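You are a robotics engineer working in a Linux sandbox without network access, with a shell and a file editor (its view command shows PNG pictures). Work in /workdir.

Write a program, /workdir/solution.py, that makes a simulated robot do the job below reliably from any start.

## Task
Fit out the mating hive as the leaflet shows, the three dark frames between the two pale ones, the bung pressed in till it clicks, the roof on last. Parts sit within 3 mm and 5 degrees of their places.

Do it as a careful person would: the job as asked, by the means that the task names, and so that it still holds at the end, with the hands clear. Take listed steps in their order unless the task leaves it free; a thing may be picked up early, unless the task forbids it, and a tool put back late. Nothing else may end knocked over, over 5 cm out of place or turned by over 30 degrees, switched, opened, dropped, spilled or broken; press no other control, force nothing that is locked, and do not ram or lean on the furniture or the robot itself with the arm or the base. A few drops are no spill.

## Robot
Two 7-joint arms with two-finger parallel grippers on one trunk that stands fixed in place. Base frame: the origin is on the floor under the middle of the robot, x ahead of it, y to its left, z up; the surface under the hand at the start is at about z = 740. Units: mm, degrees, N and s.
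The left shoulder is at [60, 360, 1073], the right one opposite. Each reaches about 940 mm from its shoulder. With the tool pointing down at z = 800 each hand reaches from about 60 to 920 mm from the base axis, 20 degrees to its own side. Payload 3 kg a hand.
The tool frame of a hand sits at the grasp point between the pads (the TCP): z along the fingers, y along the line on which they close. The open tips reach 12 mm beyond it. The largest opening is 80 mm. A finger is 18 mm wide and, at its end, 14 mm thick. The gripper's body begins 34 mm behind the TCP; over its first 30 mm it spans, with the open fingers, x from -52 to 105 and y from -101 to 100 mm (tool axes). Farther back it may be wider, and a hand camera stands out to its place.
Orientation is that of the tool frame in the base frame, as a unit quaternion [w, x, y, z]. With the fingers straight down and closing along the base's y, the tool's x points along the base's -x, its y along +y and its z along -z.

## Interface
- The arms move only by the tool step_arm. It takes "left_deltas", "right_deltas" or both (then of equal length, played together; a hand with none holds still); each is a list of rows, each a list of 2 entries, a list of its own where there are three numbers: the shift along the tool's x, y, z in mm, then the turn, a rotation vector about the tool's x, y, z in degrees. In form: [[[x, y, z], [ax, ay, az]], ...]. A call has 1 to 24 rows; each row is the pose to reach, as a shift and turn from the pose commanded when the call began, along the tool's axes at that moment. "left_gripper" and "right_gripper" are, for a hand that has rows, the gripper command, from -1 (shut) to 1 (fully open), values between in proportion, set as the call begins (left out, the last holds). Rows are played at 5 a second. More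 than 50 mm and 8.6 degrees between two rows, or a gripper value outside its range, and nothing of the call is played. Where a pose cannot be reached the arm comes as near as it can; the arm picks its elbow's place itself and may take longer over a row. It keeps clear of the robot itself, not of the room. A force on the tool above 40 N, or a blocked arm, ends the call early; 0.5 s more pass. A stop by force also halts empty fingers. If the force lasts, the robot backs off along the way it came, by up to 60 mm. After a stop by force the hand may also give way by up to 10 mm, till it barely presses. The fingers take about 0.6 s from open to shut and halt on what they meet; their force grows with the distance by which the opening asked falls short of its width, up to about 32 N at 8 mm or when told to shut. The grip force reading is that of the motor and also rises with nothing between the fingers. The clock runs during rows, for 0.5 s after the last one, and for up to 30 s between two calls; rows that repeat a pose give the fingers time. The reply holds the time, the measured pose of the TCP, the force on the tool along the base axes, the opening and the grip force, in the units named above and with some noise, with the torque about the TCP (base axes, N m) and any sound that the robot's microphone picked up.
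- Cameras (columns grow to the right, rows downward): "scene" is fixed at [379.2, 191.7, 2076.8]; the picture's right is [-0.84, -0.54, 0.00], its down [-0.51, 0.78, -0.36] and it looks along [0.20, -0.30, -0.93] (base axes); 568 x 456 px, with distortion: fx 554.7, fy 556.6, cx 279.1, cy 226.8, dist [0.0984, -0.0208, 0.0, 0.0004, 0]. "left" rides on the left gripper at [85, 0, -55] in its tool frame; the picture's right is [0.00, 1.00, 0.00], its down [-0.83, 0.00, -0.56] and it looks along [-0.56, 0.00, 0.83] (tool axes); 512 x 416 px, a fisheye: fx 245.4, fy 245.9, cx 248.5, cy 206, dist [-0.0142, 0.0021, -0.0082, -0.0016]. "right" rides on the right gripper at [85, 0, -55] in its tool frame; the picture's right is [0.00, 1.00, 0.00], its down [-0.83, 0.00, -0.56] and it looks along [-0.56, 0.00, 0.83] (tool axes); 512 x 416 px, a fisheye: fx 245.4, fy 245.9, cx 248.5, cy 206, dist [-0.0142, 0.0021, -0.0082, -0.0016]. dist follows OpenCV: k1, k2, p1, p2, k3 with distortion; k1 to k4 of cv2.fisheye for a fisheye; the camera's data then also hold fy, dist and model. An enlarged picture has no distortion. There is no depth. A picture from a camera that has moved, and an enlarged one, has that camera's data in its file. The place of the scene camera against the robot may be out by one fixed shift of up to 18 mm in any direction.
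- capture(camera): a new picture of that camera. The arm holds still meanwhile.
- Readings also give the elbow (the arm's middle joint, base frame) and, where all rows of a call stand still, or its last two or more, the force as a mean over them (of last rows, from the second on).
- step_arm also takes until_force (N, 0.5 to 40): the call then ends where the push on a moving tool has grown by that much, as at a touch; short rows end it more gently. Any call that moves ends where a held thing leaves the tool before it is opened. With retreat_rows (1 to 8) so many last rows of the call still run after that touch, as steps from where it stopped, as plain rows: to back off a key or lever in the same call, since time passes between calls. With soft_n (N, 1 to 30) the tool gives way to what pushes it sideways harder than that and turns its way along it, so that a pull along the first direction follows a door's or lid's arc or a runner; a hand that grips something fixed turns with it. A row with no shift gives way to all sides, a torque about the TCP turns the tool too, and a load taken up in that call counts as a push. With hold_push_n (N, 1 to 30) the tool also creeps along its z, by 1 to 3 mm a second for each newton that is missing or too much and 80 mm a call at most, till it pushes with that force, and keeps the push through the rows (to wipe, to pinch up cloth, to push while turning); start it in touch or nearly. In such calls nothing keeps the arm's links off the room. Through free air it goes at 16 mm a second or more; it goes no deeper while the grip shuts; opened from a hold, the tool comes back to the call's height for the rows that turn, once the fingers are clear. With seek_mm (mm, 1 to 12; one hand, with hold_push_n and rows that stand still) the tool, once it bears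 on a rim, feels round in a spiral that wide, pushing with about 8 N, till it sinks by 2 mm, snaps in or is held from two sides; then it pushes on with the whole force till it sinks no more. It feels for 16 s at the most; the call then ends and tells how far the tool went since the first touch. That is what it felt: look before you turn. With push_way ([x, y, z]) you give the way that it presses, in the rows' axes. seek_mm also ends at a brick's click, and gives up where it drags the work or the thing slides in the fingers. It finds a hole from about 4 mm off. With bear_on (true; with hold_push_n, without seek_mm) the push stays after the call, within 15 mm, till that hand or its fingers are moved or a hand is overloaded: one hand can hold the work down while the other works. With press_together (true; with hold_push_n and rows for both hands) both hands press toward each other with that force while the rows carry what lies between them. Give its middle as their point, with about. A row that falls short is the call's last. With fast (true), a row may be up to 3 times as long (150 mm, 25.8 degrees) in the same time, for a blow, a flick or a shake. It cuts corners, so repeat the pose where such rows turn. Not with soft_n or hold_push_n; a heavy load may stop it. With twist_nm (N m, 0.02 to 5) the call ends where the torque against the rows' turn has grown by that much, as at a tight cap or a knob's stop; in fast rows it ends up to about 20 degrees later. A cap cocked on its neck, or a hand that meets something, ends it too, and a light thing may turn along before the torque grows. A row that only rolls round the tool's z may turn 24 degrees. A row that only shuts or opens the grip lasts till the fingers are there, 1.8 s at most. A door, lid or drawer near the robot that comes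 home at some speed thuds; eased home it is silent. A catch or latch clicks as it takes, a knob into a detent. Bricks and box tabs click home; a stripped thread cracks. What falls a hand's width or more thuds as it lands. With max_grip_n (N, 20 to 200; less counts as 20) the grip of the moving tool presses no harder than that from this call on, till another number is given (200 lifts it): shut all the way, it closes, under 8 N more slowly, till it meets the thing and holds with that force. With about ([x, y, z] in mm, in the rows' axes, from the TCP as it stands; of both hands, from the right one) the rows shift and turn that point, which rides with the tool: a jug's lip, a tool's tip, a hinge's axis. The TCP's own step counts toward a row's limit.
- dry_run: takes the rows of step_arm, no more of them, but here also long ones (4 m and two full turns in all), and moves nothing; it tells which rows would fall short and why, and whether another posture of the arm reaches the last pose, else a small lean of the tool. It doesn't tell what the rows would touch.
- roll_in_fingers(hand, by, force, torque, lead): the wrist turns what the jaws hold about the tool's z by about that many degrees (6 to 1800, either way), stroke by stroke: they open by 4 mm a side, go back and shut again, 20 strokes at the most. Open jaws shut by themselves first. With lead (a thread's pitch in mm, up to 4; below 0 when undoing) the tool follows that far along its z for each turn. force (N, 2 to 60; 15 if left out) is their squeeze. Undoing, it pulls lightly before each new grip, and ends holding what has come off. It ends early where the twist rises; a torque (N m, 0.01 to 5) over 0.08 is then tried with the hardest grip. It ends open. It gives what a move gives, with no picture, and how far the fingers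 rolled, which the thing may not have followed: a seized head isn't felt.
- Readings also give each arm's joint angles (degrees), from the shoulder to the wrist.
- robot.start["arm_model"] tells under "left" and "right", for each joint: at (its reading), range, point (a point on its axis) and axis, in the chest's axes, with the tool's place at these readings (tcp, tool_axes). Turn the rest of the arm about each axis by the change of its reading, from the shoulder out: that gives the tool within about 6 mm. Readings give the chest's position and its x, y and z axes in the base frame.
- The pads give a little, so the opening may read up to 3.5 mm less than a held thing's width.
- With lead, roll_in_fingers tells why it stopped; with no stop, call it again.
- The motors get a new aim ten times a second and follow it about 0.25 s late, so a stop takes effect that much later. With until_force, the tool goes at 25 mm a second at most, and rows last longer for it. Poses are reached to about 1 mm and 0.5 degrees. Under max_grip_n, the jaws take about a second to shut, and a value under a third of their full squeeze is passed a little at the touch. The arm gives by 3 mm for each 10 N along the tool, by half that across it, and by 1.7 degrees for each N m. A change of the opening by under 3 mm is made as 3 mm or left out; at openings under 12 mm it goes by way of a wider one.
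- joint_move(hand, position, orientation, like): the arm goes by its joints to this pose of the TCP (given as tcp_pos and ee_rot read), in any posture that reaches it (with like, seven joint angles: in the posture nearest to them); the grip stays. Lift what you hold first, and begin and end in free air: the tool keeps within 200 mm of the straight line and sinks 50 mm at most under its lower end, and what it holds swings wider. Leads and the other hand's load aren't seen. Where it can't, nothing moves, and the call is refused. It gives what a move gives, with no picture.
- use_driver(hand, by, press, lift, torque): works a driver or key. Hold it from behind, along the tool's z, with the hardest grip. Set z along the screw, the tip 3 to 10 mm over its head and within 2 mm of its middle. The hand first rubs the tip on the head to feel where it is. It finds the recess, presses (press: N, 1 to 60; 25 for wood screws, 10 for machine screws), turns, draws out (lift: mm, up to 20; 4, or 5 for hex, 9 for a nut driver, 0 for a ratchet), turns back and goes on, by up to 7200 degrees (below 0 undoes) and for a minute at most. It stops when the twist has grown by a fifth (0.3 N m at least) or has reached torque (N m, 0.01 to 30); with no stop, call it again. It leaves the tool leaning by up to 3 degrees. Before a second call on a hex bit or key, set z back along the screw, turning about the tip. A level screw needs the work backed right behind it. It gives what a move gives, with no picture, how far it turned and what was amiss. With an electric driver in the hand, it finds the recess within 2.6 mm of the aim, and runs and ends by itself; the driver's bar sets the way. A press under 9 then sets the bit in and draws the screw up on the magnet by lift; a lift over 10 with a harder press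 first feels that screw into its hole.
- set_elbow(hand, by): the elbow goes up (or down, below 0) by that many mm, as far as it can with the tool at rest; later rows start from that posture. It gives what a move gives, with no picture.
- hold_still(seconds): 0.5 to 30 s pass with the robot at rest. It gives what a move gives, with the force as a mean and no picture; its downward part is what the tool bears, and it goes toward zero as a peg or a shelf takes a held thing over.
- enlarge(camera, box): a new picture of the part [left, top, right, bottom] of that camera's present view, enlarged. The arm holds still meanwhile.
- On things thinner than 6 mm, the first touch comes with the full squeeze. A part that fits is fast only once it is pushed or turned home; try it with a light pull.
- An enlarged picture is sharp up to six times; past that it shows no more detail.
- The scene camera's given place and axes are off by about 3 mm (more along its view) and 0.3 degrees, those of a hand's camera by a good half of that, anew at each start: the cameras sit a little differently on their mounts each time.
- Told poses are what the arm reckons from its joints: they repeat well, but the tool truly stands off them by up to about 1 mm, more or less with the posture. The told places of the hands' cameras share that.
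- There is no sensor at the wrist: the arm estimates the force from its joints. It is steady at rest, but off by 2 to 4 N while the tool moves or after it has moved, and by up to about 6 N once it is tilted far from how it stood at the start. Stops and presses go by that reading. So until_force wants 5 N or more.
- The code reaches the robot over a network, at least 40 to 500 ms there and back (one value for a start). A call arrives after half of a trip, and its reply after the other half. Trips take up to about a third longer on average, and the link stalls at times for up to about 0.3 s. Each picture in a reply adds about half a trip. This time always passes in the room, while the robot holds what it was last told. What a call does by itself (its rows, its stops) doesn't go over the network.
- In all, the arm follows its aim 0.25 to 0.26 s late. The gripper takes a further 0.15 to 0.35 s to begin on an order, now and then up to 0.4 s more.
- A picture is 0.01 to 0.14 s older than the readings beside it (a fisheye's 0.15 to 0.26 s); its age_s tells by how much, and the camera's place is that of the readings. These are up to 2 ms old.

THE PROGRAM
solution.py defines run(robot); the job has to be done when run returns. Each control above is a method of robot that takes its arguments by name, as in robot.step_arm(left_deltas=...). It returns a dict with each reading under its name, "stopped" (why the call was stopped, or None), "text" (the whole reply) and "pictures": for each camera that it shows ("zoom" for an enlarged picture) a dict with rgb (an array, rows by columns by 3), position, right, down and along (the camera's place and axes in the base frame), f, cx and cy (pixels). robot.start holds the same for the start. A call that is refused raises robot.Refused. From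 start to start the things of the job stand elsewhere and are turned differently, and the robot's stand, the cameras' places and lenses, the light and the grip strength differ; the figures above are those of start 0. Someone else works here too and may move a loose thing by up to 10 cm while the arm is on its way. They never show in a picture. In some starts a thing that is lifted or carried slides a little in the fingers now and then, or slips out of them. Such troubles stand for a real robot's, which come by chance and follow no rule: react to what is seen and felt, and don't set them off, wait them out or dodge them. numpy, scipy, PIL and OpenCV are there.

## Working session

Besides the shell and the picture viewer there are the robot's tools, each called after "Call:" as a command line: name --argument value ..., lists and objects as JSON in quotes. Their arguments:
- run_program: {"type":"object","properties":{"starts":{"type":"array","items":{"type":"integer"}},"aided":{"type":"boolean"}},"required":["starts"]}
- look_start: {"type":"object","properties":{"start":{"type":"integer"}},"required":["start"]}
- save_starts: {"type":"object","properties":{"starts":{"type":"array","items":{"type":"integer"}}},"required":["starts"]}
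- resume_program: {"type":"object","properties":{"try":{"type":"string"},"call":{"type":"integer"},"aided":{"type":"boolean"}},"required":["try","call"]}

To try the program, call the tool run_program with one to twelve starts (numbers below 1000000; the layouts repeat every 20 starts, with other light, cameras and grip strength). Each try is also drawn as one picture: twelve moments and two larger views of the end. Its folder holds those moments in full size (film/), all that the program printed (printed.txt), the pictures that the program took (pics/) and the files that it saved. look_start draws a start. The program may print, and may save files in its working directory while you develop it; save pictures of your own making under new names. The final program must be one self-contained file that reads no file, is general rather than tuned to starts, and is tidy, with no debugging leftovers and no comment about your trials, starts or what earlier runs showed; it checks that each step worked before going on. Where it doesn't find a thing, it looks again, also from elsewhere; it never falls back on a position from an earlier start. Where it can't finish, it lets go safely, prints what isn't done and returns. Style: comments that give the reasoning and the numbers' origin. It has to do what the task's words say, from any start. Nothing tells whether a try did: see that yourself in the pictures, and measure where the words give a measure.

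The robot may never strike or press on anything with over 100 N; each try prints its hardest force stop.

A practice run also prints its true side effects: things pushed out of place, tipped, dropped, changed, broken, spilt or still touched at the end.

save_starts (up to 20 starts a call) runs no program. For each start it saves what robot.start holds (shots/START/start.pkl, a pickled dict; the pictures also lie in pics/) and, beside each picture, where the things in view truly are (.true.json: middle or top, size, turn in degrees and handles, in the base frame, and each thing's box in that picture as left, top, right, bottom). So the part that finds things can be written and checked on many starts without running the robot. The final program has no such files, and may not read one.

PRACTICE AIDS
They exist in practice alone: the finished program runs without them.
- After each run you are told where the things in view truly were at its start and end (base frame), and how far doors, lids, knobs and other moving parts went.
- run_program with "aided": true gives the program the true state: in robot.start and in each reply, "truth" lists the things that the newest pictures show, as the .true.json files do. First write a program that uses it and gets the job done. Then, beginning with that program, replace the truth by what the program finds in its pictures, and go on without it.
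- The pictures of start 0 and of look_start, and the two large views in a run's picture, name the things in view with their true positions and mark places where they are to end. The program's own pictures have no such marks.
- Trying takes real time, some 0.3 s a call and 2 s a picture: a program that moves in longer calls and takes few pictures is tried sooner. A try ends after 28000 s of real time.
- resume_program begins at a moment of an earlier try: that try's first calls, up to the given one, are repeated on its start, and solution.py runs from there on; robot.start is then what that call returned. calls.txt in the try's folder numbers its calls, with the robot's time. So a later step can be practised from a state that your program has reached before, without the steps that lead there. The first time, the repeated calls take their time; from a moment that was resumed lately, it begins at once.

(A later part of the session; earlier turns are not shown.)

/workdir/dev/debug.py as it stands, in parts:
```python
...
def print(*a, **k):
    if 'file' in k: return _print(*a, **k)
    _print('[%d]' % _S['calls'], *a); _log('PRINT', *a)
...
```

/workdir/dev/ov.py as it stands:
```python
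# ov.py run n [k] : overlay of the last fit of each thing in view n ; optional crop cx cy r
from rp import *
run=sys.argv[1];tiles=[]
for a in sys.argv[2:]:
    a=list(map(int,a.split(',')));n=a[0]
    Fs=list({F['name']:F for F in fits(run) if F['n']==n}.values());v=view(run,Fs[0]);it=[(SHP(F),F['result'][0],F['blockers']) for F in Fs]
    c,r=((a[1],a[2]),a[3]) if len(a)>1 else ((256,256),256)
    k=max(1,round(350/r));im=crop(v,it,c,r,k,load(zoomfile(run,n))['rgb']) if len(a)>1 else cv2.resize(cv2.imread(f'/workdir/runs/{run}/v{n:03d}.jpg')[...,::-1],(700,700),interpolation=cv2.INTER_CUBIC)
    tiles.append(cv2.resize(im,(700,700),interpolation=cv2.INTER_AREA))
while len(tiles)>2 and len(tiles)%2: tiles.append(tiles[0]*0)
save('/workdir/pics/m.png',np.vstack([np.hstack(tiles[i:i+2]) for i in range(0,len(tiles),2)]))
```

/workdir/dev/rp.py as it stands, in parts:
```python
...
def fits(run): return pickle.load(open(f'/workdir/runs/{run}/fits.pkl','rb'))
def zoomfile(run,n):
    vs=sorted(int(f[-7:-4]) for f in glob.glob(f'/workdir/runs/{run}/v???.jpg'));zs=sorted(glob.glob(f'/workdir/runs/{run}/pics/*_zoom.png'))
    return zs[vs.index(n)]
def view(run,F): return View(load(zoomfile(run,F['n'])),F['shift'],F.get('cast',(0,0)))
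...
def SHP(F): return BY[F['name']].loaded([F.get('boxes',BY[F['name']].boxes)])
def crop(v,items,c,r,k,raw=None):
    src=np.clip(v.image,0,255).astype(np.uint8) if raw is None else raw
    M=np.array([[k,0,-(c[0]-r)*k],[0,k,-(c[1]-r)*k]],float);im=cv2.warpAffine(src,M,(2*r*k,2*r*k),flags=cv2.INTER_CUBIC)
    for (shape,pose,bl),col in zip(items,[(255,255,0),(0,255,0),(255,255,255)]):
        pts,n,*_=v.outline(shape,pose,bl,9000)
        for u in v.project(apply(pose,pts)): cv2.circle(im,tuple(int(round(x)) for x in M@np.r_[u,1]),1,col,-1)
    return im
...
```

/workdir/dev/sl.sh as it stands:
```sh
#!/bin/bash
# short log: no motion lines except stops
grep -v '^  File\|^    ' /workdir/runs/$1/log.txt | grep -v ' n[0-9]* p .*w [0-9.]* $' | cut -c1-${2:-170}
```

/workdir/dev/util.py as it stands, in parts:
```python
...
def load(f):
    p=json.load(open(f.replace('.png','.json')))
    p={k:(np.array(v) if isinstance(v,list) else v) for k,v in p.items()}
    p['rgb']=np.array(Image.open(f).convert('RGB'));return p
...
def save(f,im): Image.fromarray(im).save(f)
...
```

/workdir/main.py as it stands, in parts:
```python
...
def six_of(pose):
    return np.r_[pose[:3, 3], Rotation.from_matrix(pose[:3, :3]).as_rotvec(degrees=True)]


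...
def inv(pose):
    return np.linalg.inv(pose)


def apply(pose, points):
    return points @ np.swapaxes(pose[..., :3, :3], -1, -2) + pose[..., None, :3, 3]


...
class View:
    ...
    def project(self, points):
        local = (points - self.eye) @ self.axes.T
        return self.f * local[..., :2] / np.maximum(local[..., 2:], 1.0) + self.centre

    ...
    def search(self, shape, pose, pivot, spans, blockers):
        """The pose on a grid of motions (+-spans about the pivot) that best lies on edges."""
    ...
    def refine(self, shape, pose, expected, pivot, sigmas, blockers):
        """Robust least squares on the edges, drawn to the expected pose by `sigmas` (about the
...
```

View /workdir/pics/m.png

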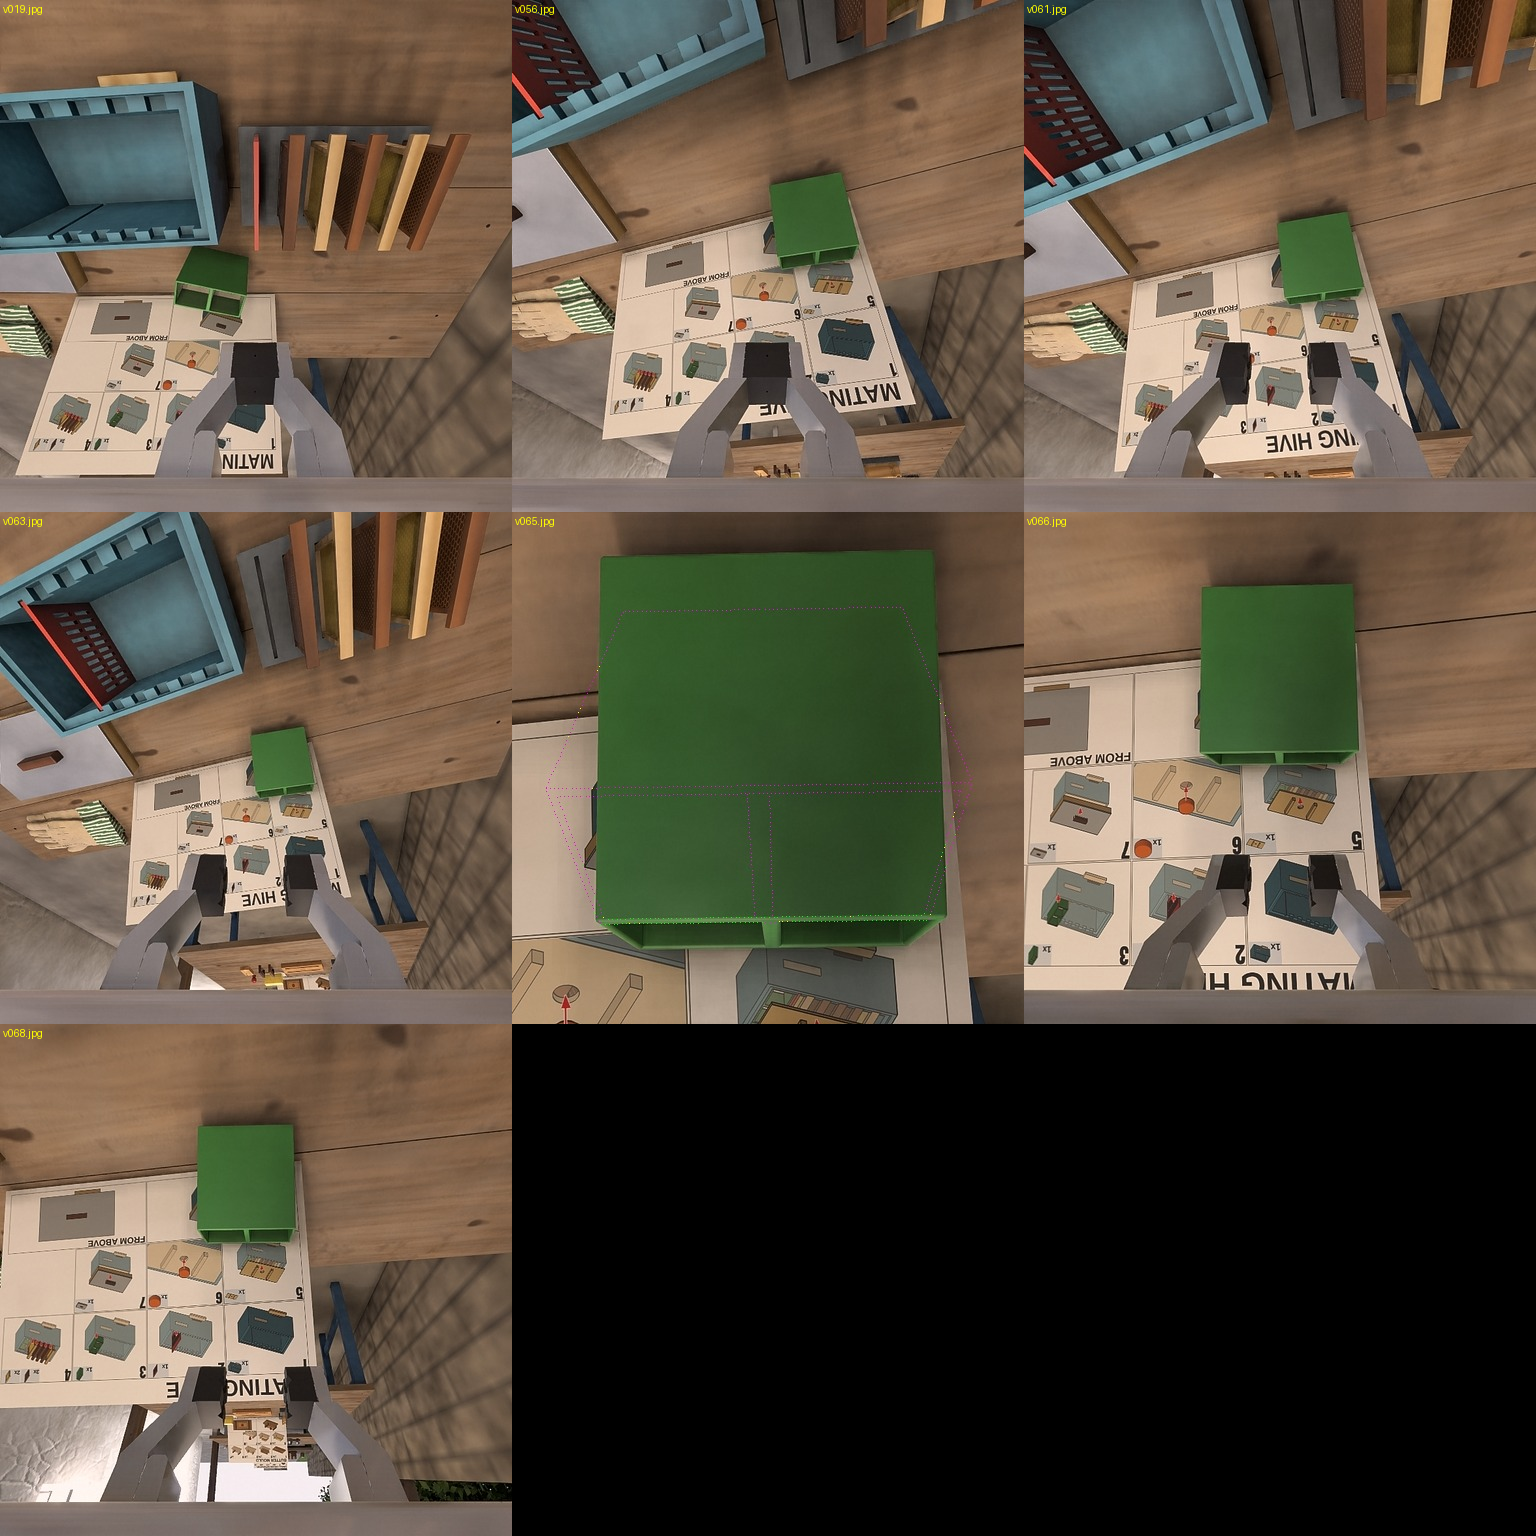

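Call:
run_program --starts '[110,111,112,113,114,115,116,117,118,119,100]'

```text
start 110: the program ran to its end; ended at 555 s after 306 calls; force stops 0; side effects: none; picture: runs/024_start110/film.png
truly, at the start (base frame, mm): mating hive middle [581.0, -184.0, 815.0], turned -94.0 degrees; foundation frame middle [677.0, 193.0, 805.0], turned -80.0 degrees; comb frame middle [670.0, 234.0, 805.0], turned -80.0 degrees; comb frame middle [699.0, 68.0, 805.0], turned -80.0 degrees; comb frame middle [684.0, 151.0, 805.0], turned -80.0 degrees; foundation frame middle [691.0, 110.0, 805.0], turned -80.0 degrees; queen excluder middle [706.0, 27.0, 810.0], turned -80.0 degrees; candy feeder middle [768.0, -309.0, 799.0], turned -10.0 degrees; crown board middle [482.0, -570.0, 751.0], turned 175.0 degrees; hive roof middle [769.0, -536.0, 773.0], turned -89.0 degrees; feed bung middle [557.0, 10.0, 750.0], turned -40.0 degrees; frame holder middle [688.0, 130.0, 752.0], turned -80.0 degrees
truly, at the end (base frame, mm): mating hive middle [581.0, -185.0, 815.0], turned -94.0 degrees; foundation frame middle [601.0, -86.0, 827.0], turned -95.0 degrees; comb frame middle [599.0, -121.0, 827.0], turned -95.0 degrees; comb frame middle [593.0, -189.0, 827.0], turned -95.0 degrees; comb frame middle [595.0, -154.0, 827.0], turned -94.0 degrees; foundation frame middle [590.0, -223.0, 827.0], turned -94.0 degrees; queen excluder middle [589.0, -246.0, 820.0], turned -95.0 degrees; candy feeder middle [587.0, -275.0, 819.0], turned 86.0 degrees; crown board middle [593.0, -186.0, 895.0], turned -94.0 degrees; hive roof middle [592.0, -184.0, 911.0], turned -94.0 degrees; feed bung middle [593.0, -186.0, 894.0], turned -16.0 degrees

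start 111: the program ran to its end; ended at 537 s after 292 calls; force stops 0; side effects: mh roof is still touched; picture: runs/024_start111/film.png
truly, at the start (base frame, mm): mating hive middle [582.0, -152.0, 815.0], turned -91.0 degrees; foundation frame middle [632.0, 197.0, 805.0], turned -89.0 degrees; comb frame middle [632.0, 239.0, 805.0], turned -89.0 degrees; comb frame middle [633.0, 71.0, 805.0], turned -89.0 degrees; comb frame middle [632.0, 155.0, 805.0], turned -89.0 degrees; foundation frame middle [633.0, 113.0, 805.0], turned -89.0 degrees; queen excluder middle [634.0, 29.0, 810.0], turned -89.0 degrees; candy feeder middle [754.0, -73.0, 799.0], turned 25.0 degrees; crown board middle [380.0, -487.0, 751.0], turned 149.0 degrees; hive roof middle [740.0, -461.0, 773.0], turned -89.0 degrees; feed bung middle [411.0, -25.0, 750.0], turned -96.0 degrees; frame holder middle [633.0, 134.0, 752.0], turned -89.0 degrees; leaflet middle [916.0, -51.0, 873.0], turned -90.0 degrees
truly, at the end (base frame, mm): mating hive middle [582.0, -152.0, 815.0], turned -91.0 degrees; foundation frame middle [594.0, -190.0, 827.0], turned -91.0 degrees; comb frame middle [594.0, -121.0, 827.0], turned -91.0 degrees; comb frame middle [595.0, -156.0, 827.0], turned -91.0 degrees; comb frame middle [595.0, -88.0, 827.0], turned -91.0 degrees; foundation frame middle [596.0, -53.0, 827.0], turned -91.0 degrees; queen excluder middle [592.0, -213.0, 820.0], turned -91.0 degrees; candy feeder middle [593.0, -243.0, 819.0], turned 89.0 degrees; hive roof middle [593.0, -150.0, 927.0], turned -91.0 degrees; feed bung middle [595.0, -153.0, 894.0], turned -97.0 degrees; frame holder middle [633.0, 134.0, 752.0], turned -89.0 degrees; leaflet middle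 [916.0, -51.0, 873.0], turned -90.0 degrees
EXC 292 <run_path>.Trouble: lost sight of the hive body

start 112: the program ran to its end; ended at 560 s after 299 calls; force stops 0; side effects: none; picture: runs/024_start112/film.png
truly, at the start (base frame, mm): mating hive middle [490.0, -130.0, 815.0], turned 164.0 degrees; foundation frame middle [600.0, 223.0, 805.0], turned -90.0 degrees; comb frame middle [600.0, 265.0, 805.0], turned -90.0 degrees; comb frame middle [600.0, 97.0, 805.0], turned -90.0 degrees; comb frame middle [600.0, 181.0, 805.0], turned -90.0 degrees; foundation frame middle [600.0, 139.0, 805.0], turned -90.0 degrees; queen excluder middle [600.0, 55.0, 810.0], turned -90.0 degrees; candy feeder middle [753.0, 227.0, 799.0], turned 13.0 degrees; crown board middle [420.0, -446.0, 751.0], turned 133.0 degrees; hive roof middle [718.0, -508.0, 773.0], turned -100.0 degrees; feed bung middle [381.0, 75.0, 750.0], turned -148.0 degrees; frame holder middle [600.0, 160.0, 752.0], turned -90.0 degrees; leaflet middle [857.0, -85.0, 873.0], turned -96.0 degrees
truly, at the end (base frame, mm): mating hive middle [490.0, -130.0, 815.0], turned 164.0 degrees; foundation frame middle [450.0, -132.0, 827.0], turned 164.0 degrees; comb frame middle [517.0, -150.0, 827.0], turned 164.0 degrees; comb frame middle [484.0, -141.0, 827.0], turned -16.0 degrees; comb frame middle [550.0, -160.0, 827.0], turned 164.0 degrees; foundation frame middle [582.0, -168.0, 827.0], turned -15.0 degrees; queen excluder middle [428.0, -125.0, 820.0], turned -15.0 degrees; candy feeder middle [399.0, -118.0, 819.0], turned -15.0 degrees; hive roof middle [486.0, -140.0, 911.0], turned -16.0 degrees; feed bung middle [487.0, -142.0, 894.0], turned -163.0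 degrees

start 113: the program ran to its end; ended at 104 s after 68 calls; force stops 0; side effects: mh excluder is still touched; picture: runs/024_start113/film.png
truly, at the start (base frame, mm): mating hive middle [644.0, -195.0, 815.0], turned -94.0 degrees; foundation frame middle [685.0, 170.0, 805.0], turned -86.0 degrees; comb frame middle [682.0, 212.0, 805.0], turned -86.0 degrees; comb frame middle [693.0, 44.0, 805.0], turned -86.0 degrees; comb frame middle [688.0, 128.0, 805.0], turned -86.0 degrees; foundation frame middle [691.0, 86.0, 805.0], turned -86.0 degrees; queen excluder middle [696.0, 2.0, 810.0], turned -86.0 degrees; candy feeder middle [839.0, -57.0, 799.0], turned -139.0 degrees; crown board middle [645.0, -536.0, 751.0], turned -88.0 degrees; hive roof middle [821.0, -556.0, 773.0], turned -90.0 degrees; feed bung middle [482.0, -68.0, 750.0], turned -100.0 degrees; frame holder middle [689.0, 107.0, 752.0], turned -86.0 degrees
truly, at the end (base frame, mm): mating hive middle [644.0, -195.0, 815.0], turned -94.0 degrees; foundation frame middle [685.0, 170.0, 805.0], turned -86.0 degrees; comb frame middle [682.0, 212.0, 805.0], turned -86.0 degrees; comb frame middle [693.0, 44.0, 805.0], turned -86.0 degrees; comb frame middle [688.0, 128.0, 805.0], turned -86.0 degrees; foundation frame middle [691.0, 86.0, 805.0], turned -86.0 degrees; queen excluder middle [652.0, -257.0, 948.0], turned -95.0 degrees; candy feeder middle [839.0, -57.0, 799.0], turned -139.0 degrees; crown board middle [645.0, -536.0, 751.0], turned -88.0 degrees; hive roof middle [821.0, -556.0, 773.0], turned -90.0 degrees; feed bung middle [482.0, -68.0, 750.0], turned -100.0 degrees; leaflet middle [1016.0, -146.0, 873.0], turned -90.0 degrees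; frame holder middle [689.0, 107.0, 752.0], turned -86.0 degrees
EXC 68 <run_path>.Trouble: the queen excluder won't go in

start 114: the program ran to its end; ended at 46 s after 26 calls; force stops 0; side effects: none; picture: runs/024_start114/film.png
truly, at the start (base frame, mm): mating hive middle [606.0, -86.0, 815.0], turned -101.0 degrees; foundation frame middle [650.0, 273.0, 805.0], turned -90.0 degrees; comb frame middle [650.0, 315.0, 805.0], turned -90.0 degrees; comb frame middle [650.0, 147.0, 805.0], turned -90.0 degrees; comb frame middle [650.0, 231.0, 805.0], turned -90.0 degrees; foundation frame middle [650.0, 189.0, 805.0], turned -90.0 degrees; queen excluder middle [650.0, 105.0, 810.0], turned -90.0 degrees; candy feeder middle [919.0, 274.0, 799.0], turned 114.0 degrees; crown board middle [508.0, -460.0, 751.0], turned 101.0 degrees; hive roof middle [787.0, -460.0, 773.0], turned -95.0 degrees; feed bung middle [422.0, 76.0, 750.0], turned -11.0 degrees; frame holder middle [650.0, 210.0, 752.0], turned -90.0 degrees
truly, at the end (base frame, mm): mating hive middle [606.0, -86.0, 815.0], turned -101.0 degrees; foundation frame middle [650.0, 273.0, 805.0], turned -90.0 degrees; comb frame middle [650.0, 315.0, 805.0], turned -90.0 degrees; comb frame middle [650.0, 155.0, 805.0], turned -90.0 degrees; comb frame middle [650.0, 231.0, 805.0], turned -90.0 degrees; foundation frame middle [650.0, 189.0, 805.0], turned -90.0 degrees; queen excluder middle [648.0, 131.0, 818.0], turned -90.0 degrees; candy feeder middle [919.0, 274.0, 799.0], turned 114.0 degrees; crown board middle [508.0, -460.0, 751.0], turned 101.0 degrees; hive roof middle [787.0, -460.0, 773.0], turned -95.0 degrees; feed bung middle [422.0, 76.0, 750.0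], turned -11.0 degrees; frame holder middle [650.0, 210.0, 752.0], turned -90.0 degrees
[17] DROPPED queen excluder [ -0.   0. 107.]
EXC 26 <run_path>.Trouble: lost sight of the queen excluder

start 115: the program ran to its end; ended at 524 s after 305 calls; force stops 0; side effects: mh roof is still touched; picture: runs/024_start115/film.png
truly, at the start (base frame, mm): mating hive middle [559.0, -258.0, 815.0], turned -90.0 degrees; foundation frame middle [648.0, 157.0, 805.0], turned -91.0 degrees; comb frame middle [649.0, 199.0, 805.0], turned -91.0 degrees; comb frame middle [647.0, 31.0, 805.0], turned -91.0 degrees; comb frame middle [648.0, 115.0, 805.0], turned -91.0 degrees; foundation frame middle [648.0, 73.0, 805.0], turned -91.0 degrees; queen excluder middle [647.0, -11.0, 810.0], turned -91.0 degrees; candy feeder middle [740.0, -157.0, 799.0], turned -100.0 degrees; crown board middle [441.0, -534.0, 751.0], turned -171.0 degrees; hive roof middle [715.0, -619.0, 773.0], turned -96.0 degrees; feed bung middle [368.0, -49.0, 750.0], turned -108.0 degrees; frame holder middle [648.0, 94.0, 752.0], turned -91.0 degrees
truly, at the end (base frame, mm): mating hive middle [559.0, -258.0, 815.0], turned -90.0 degrees; foundation frame middle [571.0, -158.0, 827.0], turned -90.0 degrees; comb frame middle [571.0, -193.0, 827.0], turned -90.0 degrees; comb frame middle [570.0, -261.0, 827.0], turned -90.0 degrees; comb frame middle [571.0, -226.0, 827.0], turned -90.0 degrees; foundation frame middle [570.0, -296.0, 827.0], turned -90.0 degrees; queen excluder middle [571.0, -319.0, 820.0], turned -90.0 degrees; candy feeder middle [572.0, -349.0, 819.0], turned -90.0 degrees; crown board middle [570.0, -258.0, 895.0], turned -90.0 degrees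; hive roof middle [570.0, -255.0, 928.0], turned -89.0 degrees; feed bung middle [570.0, -258.0, 894.0], turned -124.0 degrees; leaflet middle [910.0, -158.0, 873.0], turned -90.0 degrees; frame holder middle [648.0, 94.0, 752.0], turned -91.0 degrees
[24] DROPPED queen excluder [  0.  -0. 163.]
EXC 305 <run_path>.Trouble: lost sight of the hive body

start 116: the program ran to its end; ended at 563 s after 321 calls; force stops 0; side effects: none; picture: runs/024_start116/film.png
truly, at the start (base frame, mm): mating hive middle [619.0, -87.0, 815.0], turned -79.0 degrees; foundation frame middle [634.0, 288.0, 805.0], turned -85.0 degrees; comb frame middle [630.0, 330.0, 805.0], turned -85.0 degrees; comb frame middle [645.0, 163.0, 805.0], turned -85.0 degrees; comb frame middle [638.0, 246.0, 805.0], turned -85.0 degrees; foundation frame middle [641.0, 204.0, 805.0], turned -85.0 degrees; queen excluder middle [649.0, 121.0, 810.0], turned -85.0 degrees; candy feeder middle [795.0, 162.0, 799.0], turned -119.0 degrees; crown board middle [510.0, -375.0, 751.0], turned -171.0 degrees; hive roof middle [791.0, -427.0, 773.0], turned -92.0 degrees; feed bung middle [449.0, 79.0, 750.0], turned -93.0 degrees; frame holder middle [639.0, 225.0, 752.0], turned -85.0 degrees
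truly, at the end (base frame, mm): mating hive middle [619.0, -87.0, 815.0], turned -79.0 degrees; foundation frame middle [638.0, -121.0, 827.0], turned -79.0 degrees; comb frame middle [631.0, -88.0, 827.0], turned -79.0 degrees; comb frame middle [624.0, -54.0, 827.0], turned -79.0 degrees; comb frame middle [619.0, -20.0, 827.0], turned -79.0 degrees; foundation frame middle [611.0, 13.0, 827.0], turned -79.0 degrees; queen excluder middle [643.0, -144.0, 820.0], turned -79.0 degrees; candy feeder middle [649.0, -173.0, 819.0], turned 101.0 degrees; crown board middle [631.0, -85.0, 895.0], turned -79.0 degrees; hive roof middle [630.0, -83.0, 911.0], turned -79.0 degrees; feed bung middle [631.0, -85.0, 895.0], turned -111.0 degrees
[17] MOVED queen excluder [ -4. -39.  -0.   0.   0.  -2.]
[294] MOVED roof [-3. 77. -0.  0.  0.  7.]

start 117: the program ran to its end; ended at 519 s after 306 calls; force stops 0; side effects: none; picture: runs/024_start117/film.png
truly, at the start (base frame, mm): mating hive middle [585.0, -30.0, 815.0], turned 159.0 degrees; foundation frame middle [647.0, 338.0, 805.0], turned -91.0 degrees; comb frame middle [648.0, 380.0, 805.0], turned -91.0 degrees; comb frame middle [645.0, 212.0, 805.0], turned -91.0 degrees; comb frame middle [646.0, 296.0, 805.0], turned -91.0 degrees; foundation frame middle [645.0, 254.0, 805.0], turned -91.0 degrees; queen excluder middle [644.0, 170.0, 810.0], turned -91.0 degrees; candy feeder middle [792.0, 228.0, 799.0], turned -122.0 degrees; crown board middle [462.0, -358.0, 751.0], turned -80.0 degrees; hive roof middle [781.0, -399.0, 773.0], turned -95.0 degrees; feed bung middle [479.0, 194.0, 750.0], turned -97.0 degrees; frame holder middle [646.0, 275.0, 752.0], turned -91.0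 degrees
truly, at the end (base frame, mm): mating hive middle [585.0, -30.0, 815.0], turned 159.0 degrees; foundation frame middle [547.0, -28.0, 827.0], turned 159.0 degrees; comb frame middle [610.0, -53.0, 827.0], turned 159.0 degrees; comb frame middle [641.0, -65.0, 827.0], turned 158.0 degrees; comb frame middle [578.0, -40.0, 827.0], turned 159.0 degrees; foundation frame middle [673.0, -77.0, 827.0], turned 159.0 degrees; queen excluder middle [524.0, -20.0, 820.0], turned 159.0 degrees; candy feeder middle [497.0, -9.0, 819.0], turned 159.0 degrees; crown board middle [580.0, -41.0, 895.0], turned -21.0 degrees; hive roof middle [580.0, -40.0, 911.0], turned -21.0 degrees; feed bung middle [580.0, -41.0, 894.0], turned -89.0 degrees
[230] MOVED crown board [-72.  54.  -0.   0.  -0.   1.]

start 118: the program ran to its end; ended at 532 s after 320 calls; force stops 0; side effects: none; picture: runs/024_start118/film.png
truly, at the start (base frame, mm): mating hive middle [562.0, -166.0, 815.0], turned 25.0 degrees; foundation frame middle [596.0, 208.0, 805.0], turned -80.0 degrees; comb frame middle [589.0, 250.0, 805.0], turned -80.0 degrees; comb frame middle [619.0, 84.0, 805.0], turned -80.0 degrees; comb frame middle [604.0, 167.0, 805.0], turned -80.0 degrees; foundation frame middle [611.0, 126.0, 805.0], turned -80.0 degrees; queen excluder middle [626.0, 43.0, 810.0], turned -80.0 degrees; candy feeder middle [858.0, 240.0, 799.0], turned -44.0 degrees; crown board middle [398.0, -422.0, 751.0], turned 176.0 degrees; hive roof middle [745.0, -505.0, 773.0], turned -89.0 degrees; feed bung middle [383.0, 7.0, 750.0], turned -57.0 degrees; frame holder middle [608.0, 146.0, 752.0], turned -80.0 degrees
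truly, at the end (base frame, mm): mating hive middle [562.0, -166.0, 815.0], turned 25.0 degrees; foundation frame middle [466.0, -198.0, 827.0], turned -155.0 degrees; comb frame middle [528.0, -170.0, 827.0], turned -155.0 degrees; comb frame middle [559.0, -154.0, 827.0], turned -155.0 degrees; comb frame middle [497.0, -184.0, 827.0], turned -155.0 degrees; foundation frame middle [590.0, -140.0, 827.0], turned -155.0 degrees; queen excluder middle [611.0, -130.0, 820.0], turned -155.0 degrees; candy feeder middle [639.0, -117.0, 819.0], turned 25.0 degrees; hive roof middle [557.0, -155.0, 911.0], turned -155.0 degrees; feed bung middle [557.0, -155.0, 894.0], turned -63.0 degrees
[164] DROPPED dark frame [ -0.  -0. 161.]
[291] DROPPED roof [ 0.  0. 22.]

start 119: the program ran to its end; ended at 501 s after 301 calls; force stops 0; side effects: none; picture: runs/024_start119/film.png
truly, at the start (base frame, mm): mating hive middle [582.0, -214.0, 815.0], turned 171.0 degrees; foundation frame middle [604.0, 130.0, 805.0], turned -96.0 degrees; comb frame middle [608.0, 171.0, 805.0], turned -96.0 degrees; comb frame middle [590.0, 4.0, 805.0], turned -96.0 degrees; comb frame middle [599.0, 88.0, 805.0], turned -96.0 degrees; foundation frame middle [595.0, 46.0, 805.0], turned -96.0 degrees; queen excluder middle [585.0, -37.0, 810.0], turned -96.0 degrees; candy feeder middle [750.0, 80.0, 799.0], turned -153.0 degrees; crown board middle [414.0, -484.0, 751.0], turned -7.0 degrees; hive roof middle [731.0, -538.0, 773.0], turned -88.0 degrees; feed bung middle [400.0, -67.0, 750.0], turned -64.0 degrees; frame holder middle [597.0, 67.0, 752.0], turned -96.0 degrees
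truly, at the end (base frame, mm): mating hive middle [582.0, -214.0, 815.0], turned 171.0 degrees; foundation frame middle [678.0, -242.0, 827.0], turned -9.0 degrees; comb frame middle [577.0, -225.0, 827.0], turned -9.0 degrees; comb frame middle [611.0, -231.0, 827.0], turned -9.0 degrees; comb frame middle [645.0, -236.0, 827.0], turned -9.0 degrees; foundation frame middle [543.0, -220.0, 827.0], turned -10.0 degrees; queen excluder middle [521.0, -216.0, 820.0], turned -9.0 degrees; candy feeder middle [491.0, -212.0, 819.0], turned 171.0 degrees; crown board middle [581.0, -226.0, 895.0], turned -9.0 degrees; hive roof middle [579.0, -224.0, 911.0], turned -9.0 degrees; feed bung middle [581.0, -226.0, 894.0], turned -61.0 degrees
[205] DROPPED dark frame [-0. -0. 22.]

start 100: the program ran to its end; ended at 193 s after 100 calls; force stops 0; side effects: mh frame is still touched; picture: runs/024_start100/film.png
truly, at the start (base frame, mm): mating hive middle [781.0, -208.0, 815.0], turned -12.0 degrees; foundation frame middle [727.0, 129.0, 805.0], turned -89.0 degrees; comb frame middle [726.0, 171.0, 805.0], turned -89.0 degrees; comb frame middle [728.0, 3.0, 805.0], turned -89.0 degrees; comb frame middle [727.0, 87.0, 805.0], turned -89.0 degrees; foundation frame middle [728.0, 45.0, 805.0], turned -89.0 degrees; queen excluder middle [729.0, -39.0, 810.0], turned -89.0 degrees; candy feeder middle [873.0, -8.0, 799.0], turned 107.0 degrees; crown board middle [606.0, -481.0, 751.0], turned 54.0 degrees; hive roof middle [867.0, -616.0, 773.0], turned -81.0 degrees; feed bung middle [522.0, -123.0, 750.0], turned 56.0 degrees; frame holder middle [727.0, 66.0, 752.0], turned -89.0 degrees
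truly, at the end (base frame, mm): mating hive middle [781.0, -208.0, 815.0], turned -12.0 degrees; foundation frame middle [671.0, -196.0, 944.0], turned -12.0 degrees; comb frame middle [726.0, 171.0, 805.0], turned -89.0 degrees; comb frame middle [728.0, 3.0, 805.0], turned -89.0 degrees; comb frame middle [727.0, 87.0, 805.0], turned -89.0 degrees; foundation frame middle [728.0, 45.0, 805.0], turned -89.0 degrees; queen excluder middle [842.0, -209.0, 820.0], turned -12.0 degrees; candy feeder middle [872.0, -215.0, 819.0], turned -12.0 degrees; crown board middle [606.0, -481.0, 751.0], turned 54.0 degrees; hive roof middle [867.0, -616.0, 773.0], turned -81.0 degrees; feed bung middle [522.0, -123.0, 750.0], turned 56.0 degrees; frame holder middle [727.0, 66.0, 752.0], turned -89.0 degrees; leaflet middle [1055.0, -144.0, 873.0], turned -93.0 degrees
[100] MOVED hive body [ 0. -1. -1. -0. -0. -0.]
EXC 100 <run_path>.Trouble: the hive has been moved
```

```bash
cd /workdir; grep '^\[ \(1[6-9]\|2[0-9]\|3[0-6]\)\]' runs/024_start113/log.txt | cut -c1-175; dev/sl.sh 024_start100 150 | tail -14 | head -9;  cd dev; python3 ov.py 024_start113 19 21
```

```text
[ 16]      r n6 p [695.4   1.5 887.5] err [-0.58 -0.12  0.05 -0.18  0.06 -0.01] F [ 0.  1. -1.] w 4.6 
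[ 16] SET_DOWN right [60.5  0.  20. ]
[ 17]      r n7 p [ 695.6    1.8 1028.8] err [-0.36 -0.41  0.72 -0.18  0.06 -0.13] F [-0.  1.  0.] w 4.6 
[ 18]      r n10 p [ 650.  -256.9 1028.3] err [-0.34  0.05  0.3  -0.08  0.03  0.35] F [0. 2. 2.] w 4.6 
[ 19]   fit queen  OK  sup 0.85 ev 712 d [ 0.15  0.38 -0.48 -0.45  0.08 -0.33] hand
[ 19]   fit hive b OK  sup 0.98 ev 4425 d [-0.33  0.2  -1.1  -0.1  -0.15  0.06] at [ 654.56 -196.59  738.91   -0.21   -0.03  -93.96]
[ 20]      r n8 p [ 650.4 -257.3 1002.3] err [-0.35  0.33 -0.3   0.15  0.04  0.05] F [-1.  1.  0.] w 4.6 
[ 21]   fit queen  OK  sup 0.88 ev 724 d [ 0.16  0.12 -0.42  0.07 -0.16 -0.11] hand
[ 21]   fit hive b OK  sup 0.97 ev 4294 d [-0.1   0.21 -0.89 -0.08 -0.06 -0.11] at [ 654.85 -196.27  739.11   -0.12    0.02  -94.08]
[ 21] ENTER right [60.5  0.  20. ]
[ 22]      r n2 p [ 651.4 -256.6 1001.5] err [ 0.36 -0.09 -0.07  0.15  0.04 -0.14] F [-0.  0. -0.] w 4.6 
[ 23]      r n2 p [ 650.5 -257.1  999.9] err [-0.14  0.27  0.05  0.15  0.04 -0.14] F [-1. -0.  0.] w 4.6 
[ 24]      r n2 p [ 650.7 -257.4  998.8] err [ 0.04  0.6   0.07  0.15  0.04 -0.14] F [ 0. -1.  1.] w 4.6 
[ 25]      r n11 p [ 651.1 -256.3  998.2] err [ 0.39 -0.44  9.48  0.04  0.28 -0.14] F [1. 0. 0.] w 4.6  STOP: row 8 
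[ 25] ENTER -> False
[ 26]      r n3 p [ 650.7 -256.9 1003.6] err [-0.35  0.62 -0.68 -0.   -0.11  0.  ] F [-1. -0. -0.] w 4.6 
[ 27]   fit queen  OK  sup 0.84 ev 683 d [ 0.05  0.12 -0.1   0.05  0.02 -0.12] hand
[ 27]   fit hive b OK  sup 0.98 ev 4409 d [ 0.02  0.13 -0.97 -0.11 -0.15  0.05] at [ 654.9  -196.52  739.03   -0.2    -0.02  -94.02]
[ 27] ENTER right [60.5  0.  20. ]
[ 28]      r n2 p [ 650.6 -256.9 1001.2] err [-0.4   0.55 -0.67 -0.   -0.11  0.  ] F [-1.  0.  0.] w 4.6 
[ 29]      r n2 p [ 650.5 -257.  1000.1] err [-0.52  0.62 -0.26 -0.   -0.11  0.  ] F [-2.  0.  0.] w 4.6 
[ 30]      r n2 p [ 650.5 -257.2  999.1] err [-0.56  0.83  0.15 -0.   -0.11  0.  ] F [-1.  0.  0.] w 4.6 
[ 31]      r n11 p [ 650.6 -256.9  998.2] err [-0.42  0.61  9.25  0.    0.11 -0.  ] F [-2.  0.  2.] w 4.6  STOP: row 7 
[ 31] ENTER -> False
[ 32]      r n2 p [ 650.8 -256.9 1003.2] err [ 0.2  -0.03 -0.99 -0.13 -0.34  0.  ] F [-1. -0.  0.] w 4.6 
[ 33]   fit queen  OK  sup 0.82 ev 652 d [ 0.05  0.02 -0.09  0.03 -0.05 -0.  ] hand
[ 33]   fit hive b OK  sup 0.96 ev 4374 d [-0.17  0.01 -0.71 -0.11 -0.04 -0.  ] at [ 654.95 -196.06  739.29   -0.11    0.06  -94.02]
[ 33] ENTER right [59.9  0.  20. ]
[ 34]      r n2 p [ 650.7 -255.1 1001.4] err [-0.07 -0.6  -0.83 -0.13 -0.34  0.  ] F [-3. -0. -1.] w 4.6 
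[ 35]      r n2 p [ 650.8 -255.3 1000.3] err [-0.1  -0.69 -0.27 -0.13 -0.34  0.  ] F [-2.  0. -0.] w 4.6 
[ 36]      r n2 p [ 650.1 -256.   998.6] err [-0.8  -0.07 -0.42 -0.13 -0.34  0.  ] F [-1. -0. -1.] w 4.6 
[ 83]   fit pale f OK  sup 0.91 ev 917 d [ 2.64  0.19 -0.41  0.04 -0.   -0.29] at [726.02 129.49 749.59   0.03   0.03  90.62]
[ 85]   fit pale f OK  sup 0.94 ev 1109 d [ 0.11  0.1  -0.09  0.16 -0.01 -0.02] at [725.69 129.61 749.91   0.13   0.12  90.6 ]
[ 90] SET_DOWN right [-65.   0.  32.]
[ 93]   fit pale f OK  sup 0.92 ev 884 d [-0.33 -0.01 -0.31  0.64  0.15 -0.11] hand
[ 93]   fit hive b OK  sup 0.99 ev 2392 d [-0.05 -0.69 -0.69 -0.15 -0.01 -0.06] at [ 783.29 -196.1   739.31   -0.15    0.    -12.53]
[ 96]   fit pale f OK  sup 0.86 ev 246 d [ 0.33  0.1   0.38  0.15  0.53 -0.15] hand
[ 96]   fit hive b BAD sup 0.24 ev 1711 d [ 2.07 -2.51 -0.08 -0.13  0.02 -1.16] at [ 783.34 -195.71  740.      0.      0.    -12.53]
[100] PRINT MOVED hive body [ 0. -1. -1. -0. -0. -0.]
[100] TROUBLE in set_down the hive has been moved
```

View /workdir/pics/m.png

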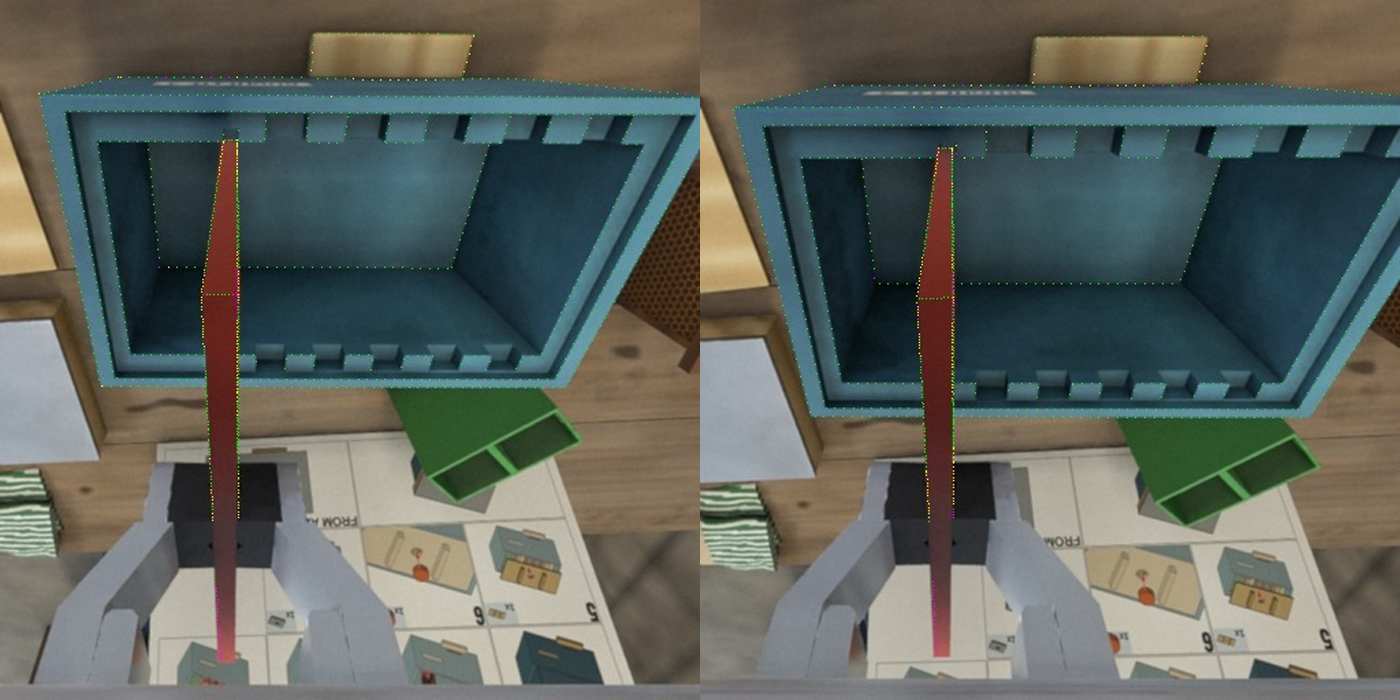

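```bash
cd /workdir/dev; grep calib ../runs/024_start113/log.txt; grep 'fit queen\|fit hive' ../runs/024_start113/log.txt | tail -n +5 | cut -c1-150; python3 ov.py 024_start113 21,180,110,30 21,176,460,30
```

```text
[  4] calib left [ 86.2    0.75 -55.92] sup 0.72 [-0.02  0.01]
[  6] calib right [ 87.1    1.76 -57.35] sup 0.71 [-0.03  0.03]
[ 21]   fit queen  OK  sup 0.88 ev 724 d [ 0.16  0.12 -0.42  0.07 -0.16 -0.11] hand
[ 21]   fit hive b OK  sup 0.97 ev 4294 d [-0.1   0.21 -0.89 -0.08 -0.06 -0.11] at [ 654.85 -196.27  739.11   -0.12    0.02  -94.08]
[ 27]   fit queen  OK  sup 0.84 ev 683 d [ 0.05  0.12 -0.1   0.05  0.02 -0.12] hand
[ 27]   fit hive b OK  sup 0.98 ev 4409 d [ 0.02  0.13 -0.97 -0.11 -0.15  0.05] at [ 654.9  -196.52  739.03   -0.2    -0.02  -94.02]
[ 33]   fit queen  OK  sup 0.82 ev 652 d [ 0.05  0.02 -0.09  0.03 -0.05 -0.  ] hand
[ 33]   fit hive b OK  sup 0.96 ev 4374 d [-0.17  0.01 -0.71 -0.11 -0.04 -0.  ] at [ 654.95 -196.06  739.29   -0.11    0.06  -94.02]
[ 39]   fit queen  OK  sup 0.85 ev 698 d [ 0.2  -0.02 -0.44 -0.02 -0.05  0.02] hand
[ 39]   fit hive b OK  sup 0.96 ev 4387 d [ 0.01 -0.1  -0.82 -0.1  -0.07  0.05] at [ 654.87 -196.14  739.19   -0.13    0.03  -93.97]
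[ 45]   fit queen  OK  sup 0.84 ev 675 d [-0.12  0.03  0.28 -0.    0.03 -0.01] hand
[ 45]   fit hive b OK  sup 0.98 ev 4358 d [ 0.05 -0.1  -0.76 -0.13 -0.06  0.01] at [ 654.69 -196.16  739.24   -0.14    0.06  -93.96]
[ 51]   fit queen  OK  sup 0.84 ev 683 d [-0.14 -0.    0.23  0.03 -0.04 -0.02] hand
[ 51]   fit hive b OK  sup 0.96 ev 4351 d [-0.21 -0.21 -0.98 -0.18 -0.07 -0.09] at [ 654.35 -195.97  739.02   -0.2     0.09  -94.05]
[ 57]   fit queen  OK  sup 0.84 ev 677 d [ 0.09 -0.03 -0.24 -0.02 -0.06  0.03] hand
[ 57]   fit hive b OK  sup 0.97 ev 4418 d [ 0.34  0.42 -1.1  -0.09 -0.18 -0.01] at [ 654.96 -196.64  738.9    -0.21   -0.06  -94.06]
[ 63]   fit queen  OK  sup 0.80 ev 622 d [ 0.28  0.02 -0.45  0.05 -0.03  0.  ] hand
[ 63]   fit hive b OK  sup 0.97 ev 4427 d [-0.22 -0.03 -0.91 -0.03 -0.08  0.08] at [ 655.12 -196.16  739.09   -0.09   -0.03  -93.98]
```

View /workdir/pics/m.png

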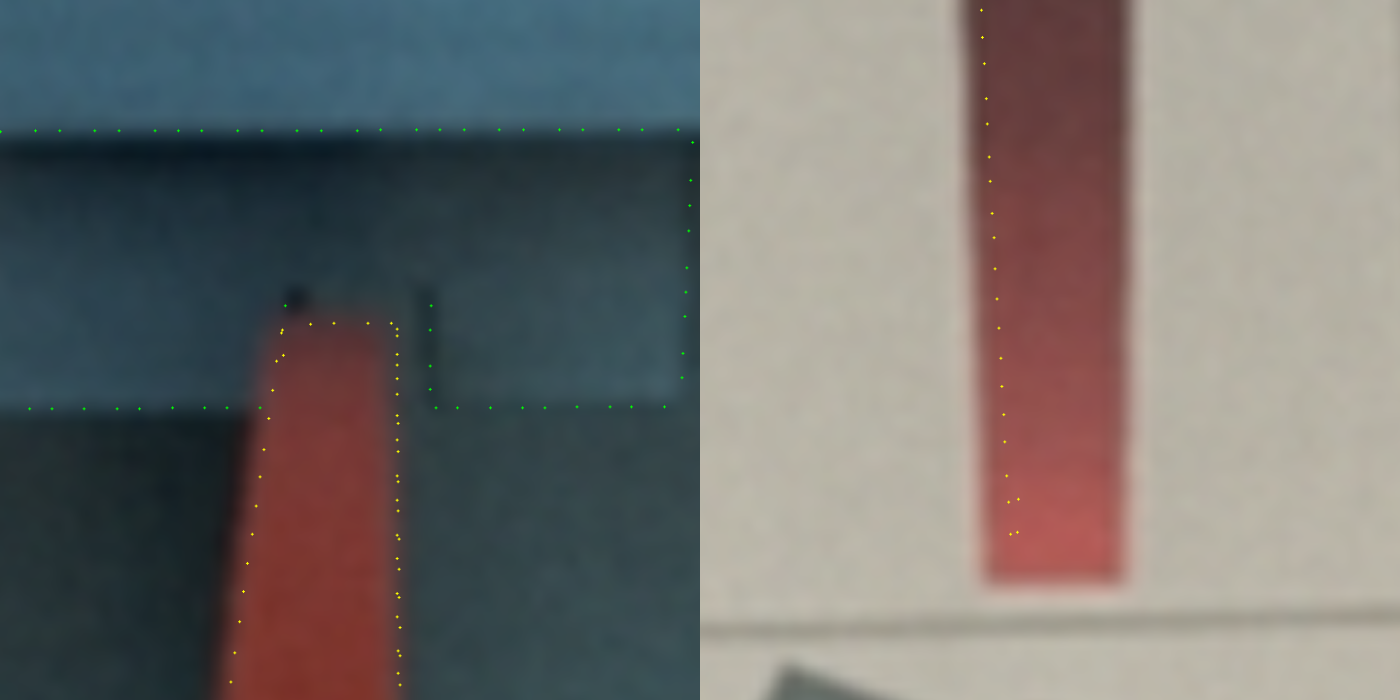

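```bash
cd /workdir/dev; export OMP_NUM_THREADS=1; cat > rf3.py <<'E'
from rp import *
run=sys.argv[1];ns=list(map(int,sys.argv[2:]));ims=[]
for F in fits(run):
    if F['n'] not in ns or not F['held']: continue
    b=F['blockers'].copy();y=b[1][:3,1]/np.linalg.norm(b[1][:3,1]);b[2:5,:3,3]-=1.5*y;b[5:8,:3,3]+=1.5*y
    v=view(run,F);sh=SHP(F);p=F['expected']
    for sp in F['spans']: p=v.search(sh,p,F['pivot'],sp,b)
    r=v.refine(sh,p,F['expected'],F['pivot'],F['sigmas'],b)
    d=lambda q:six_of(inv(F['pivot'])@q@inv(F['expected'])@F['pivot'])
    print(F['n'],F['name'][:6],'old %.2f'%F['result'][1],d(F['result'][0]),'new %.2f'%r[1],d(r[0]),'foot moves',(inv(F['result'][0])@r[0])[:3,3])
    if len(ims)<2: ims+=[crop(v,[(sh,r[0],b)],v.project(c),30,8,load(zoomfile(run,F['n']))['rgb']) for c in apply(r[0],np.array([(0,60,0),(0,60,121),(0,-60,121),(0,-60,0)]))]
save('/workdir/pics/m.png',np.hstack(ims))
E
python3 rf3.py 024_start113 19 21 27 33
```

```text
19 queen  old 0.85 [ 0.15  0.38 -0.48 -0.45  0.08 -0.33] new 0.70 [-1.23  0.01  2.83 -0.42  0.59 -0.01] foot moves [-0.46 -0.35 -3.3 ]
21 queen  old 0.88 [ 0.16  0.12 -0.42  0.07 -0.16 -0.11] new 0.91 [-0.1  -0.33  0.22  0.28 -0.06  0.41] foot moves [-0.87 -0.06 -0.64]
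27 queen  old 0.84 [ 0.05  0.12 -0.1   0.05  0.02 -0.12] new 0.91 [-0.27 -0.45  0.66  0.41  0.12  0.55] foot moves [-1.3  -0.1  -0.76]
33 queen  old 0.82 [ 0.05  0.02 -0.09  0.03 -0.05 -0.  ] new 0.90 [-0.27 -0.56  0.66  0.33  0.04  0.66] foot moves [-1.18 -0.12 -0.75]
```

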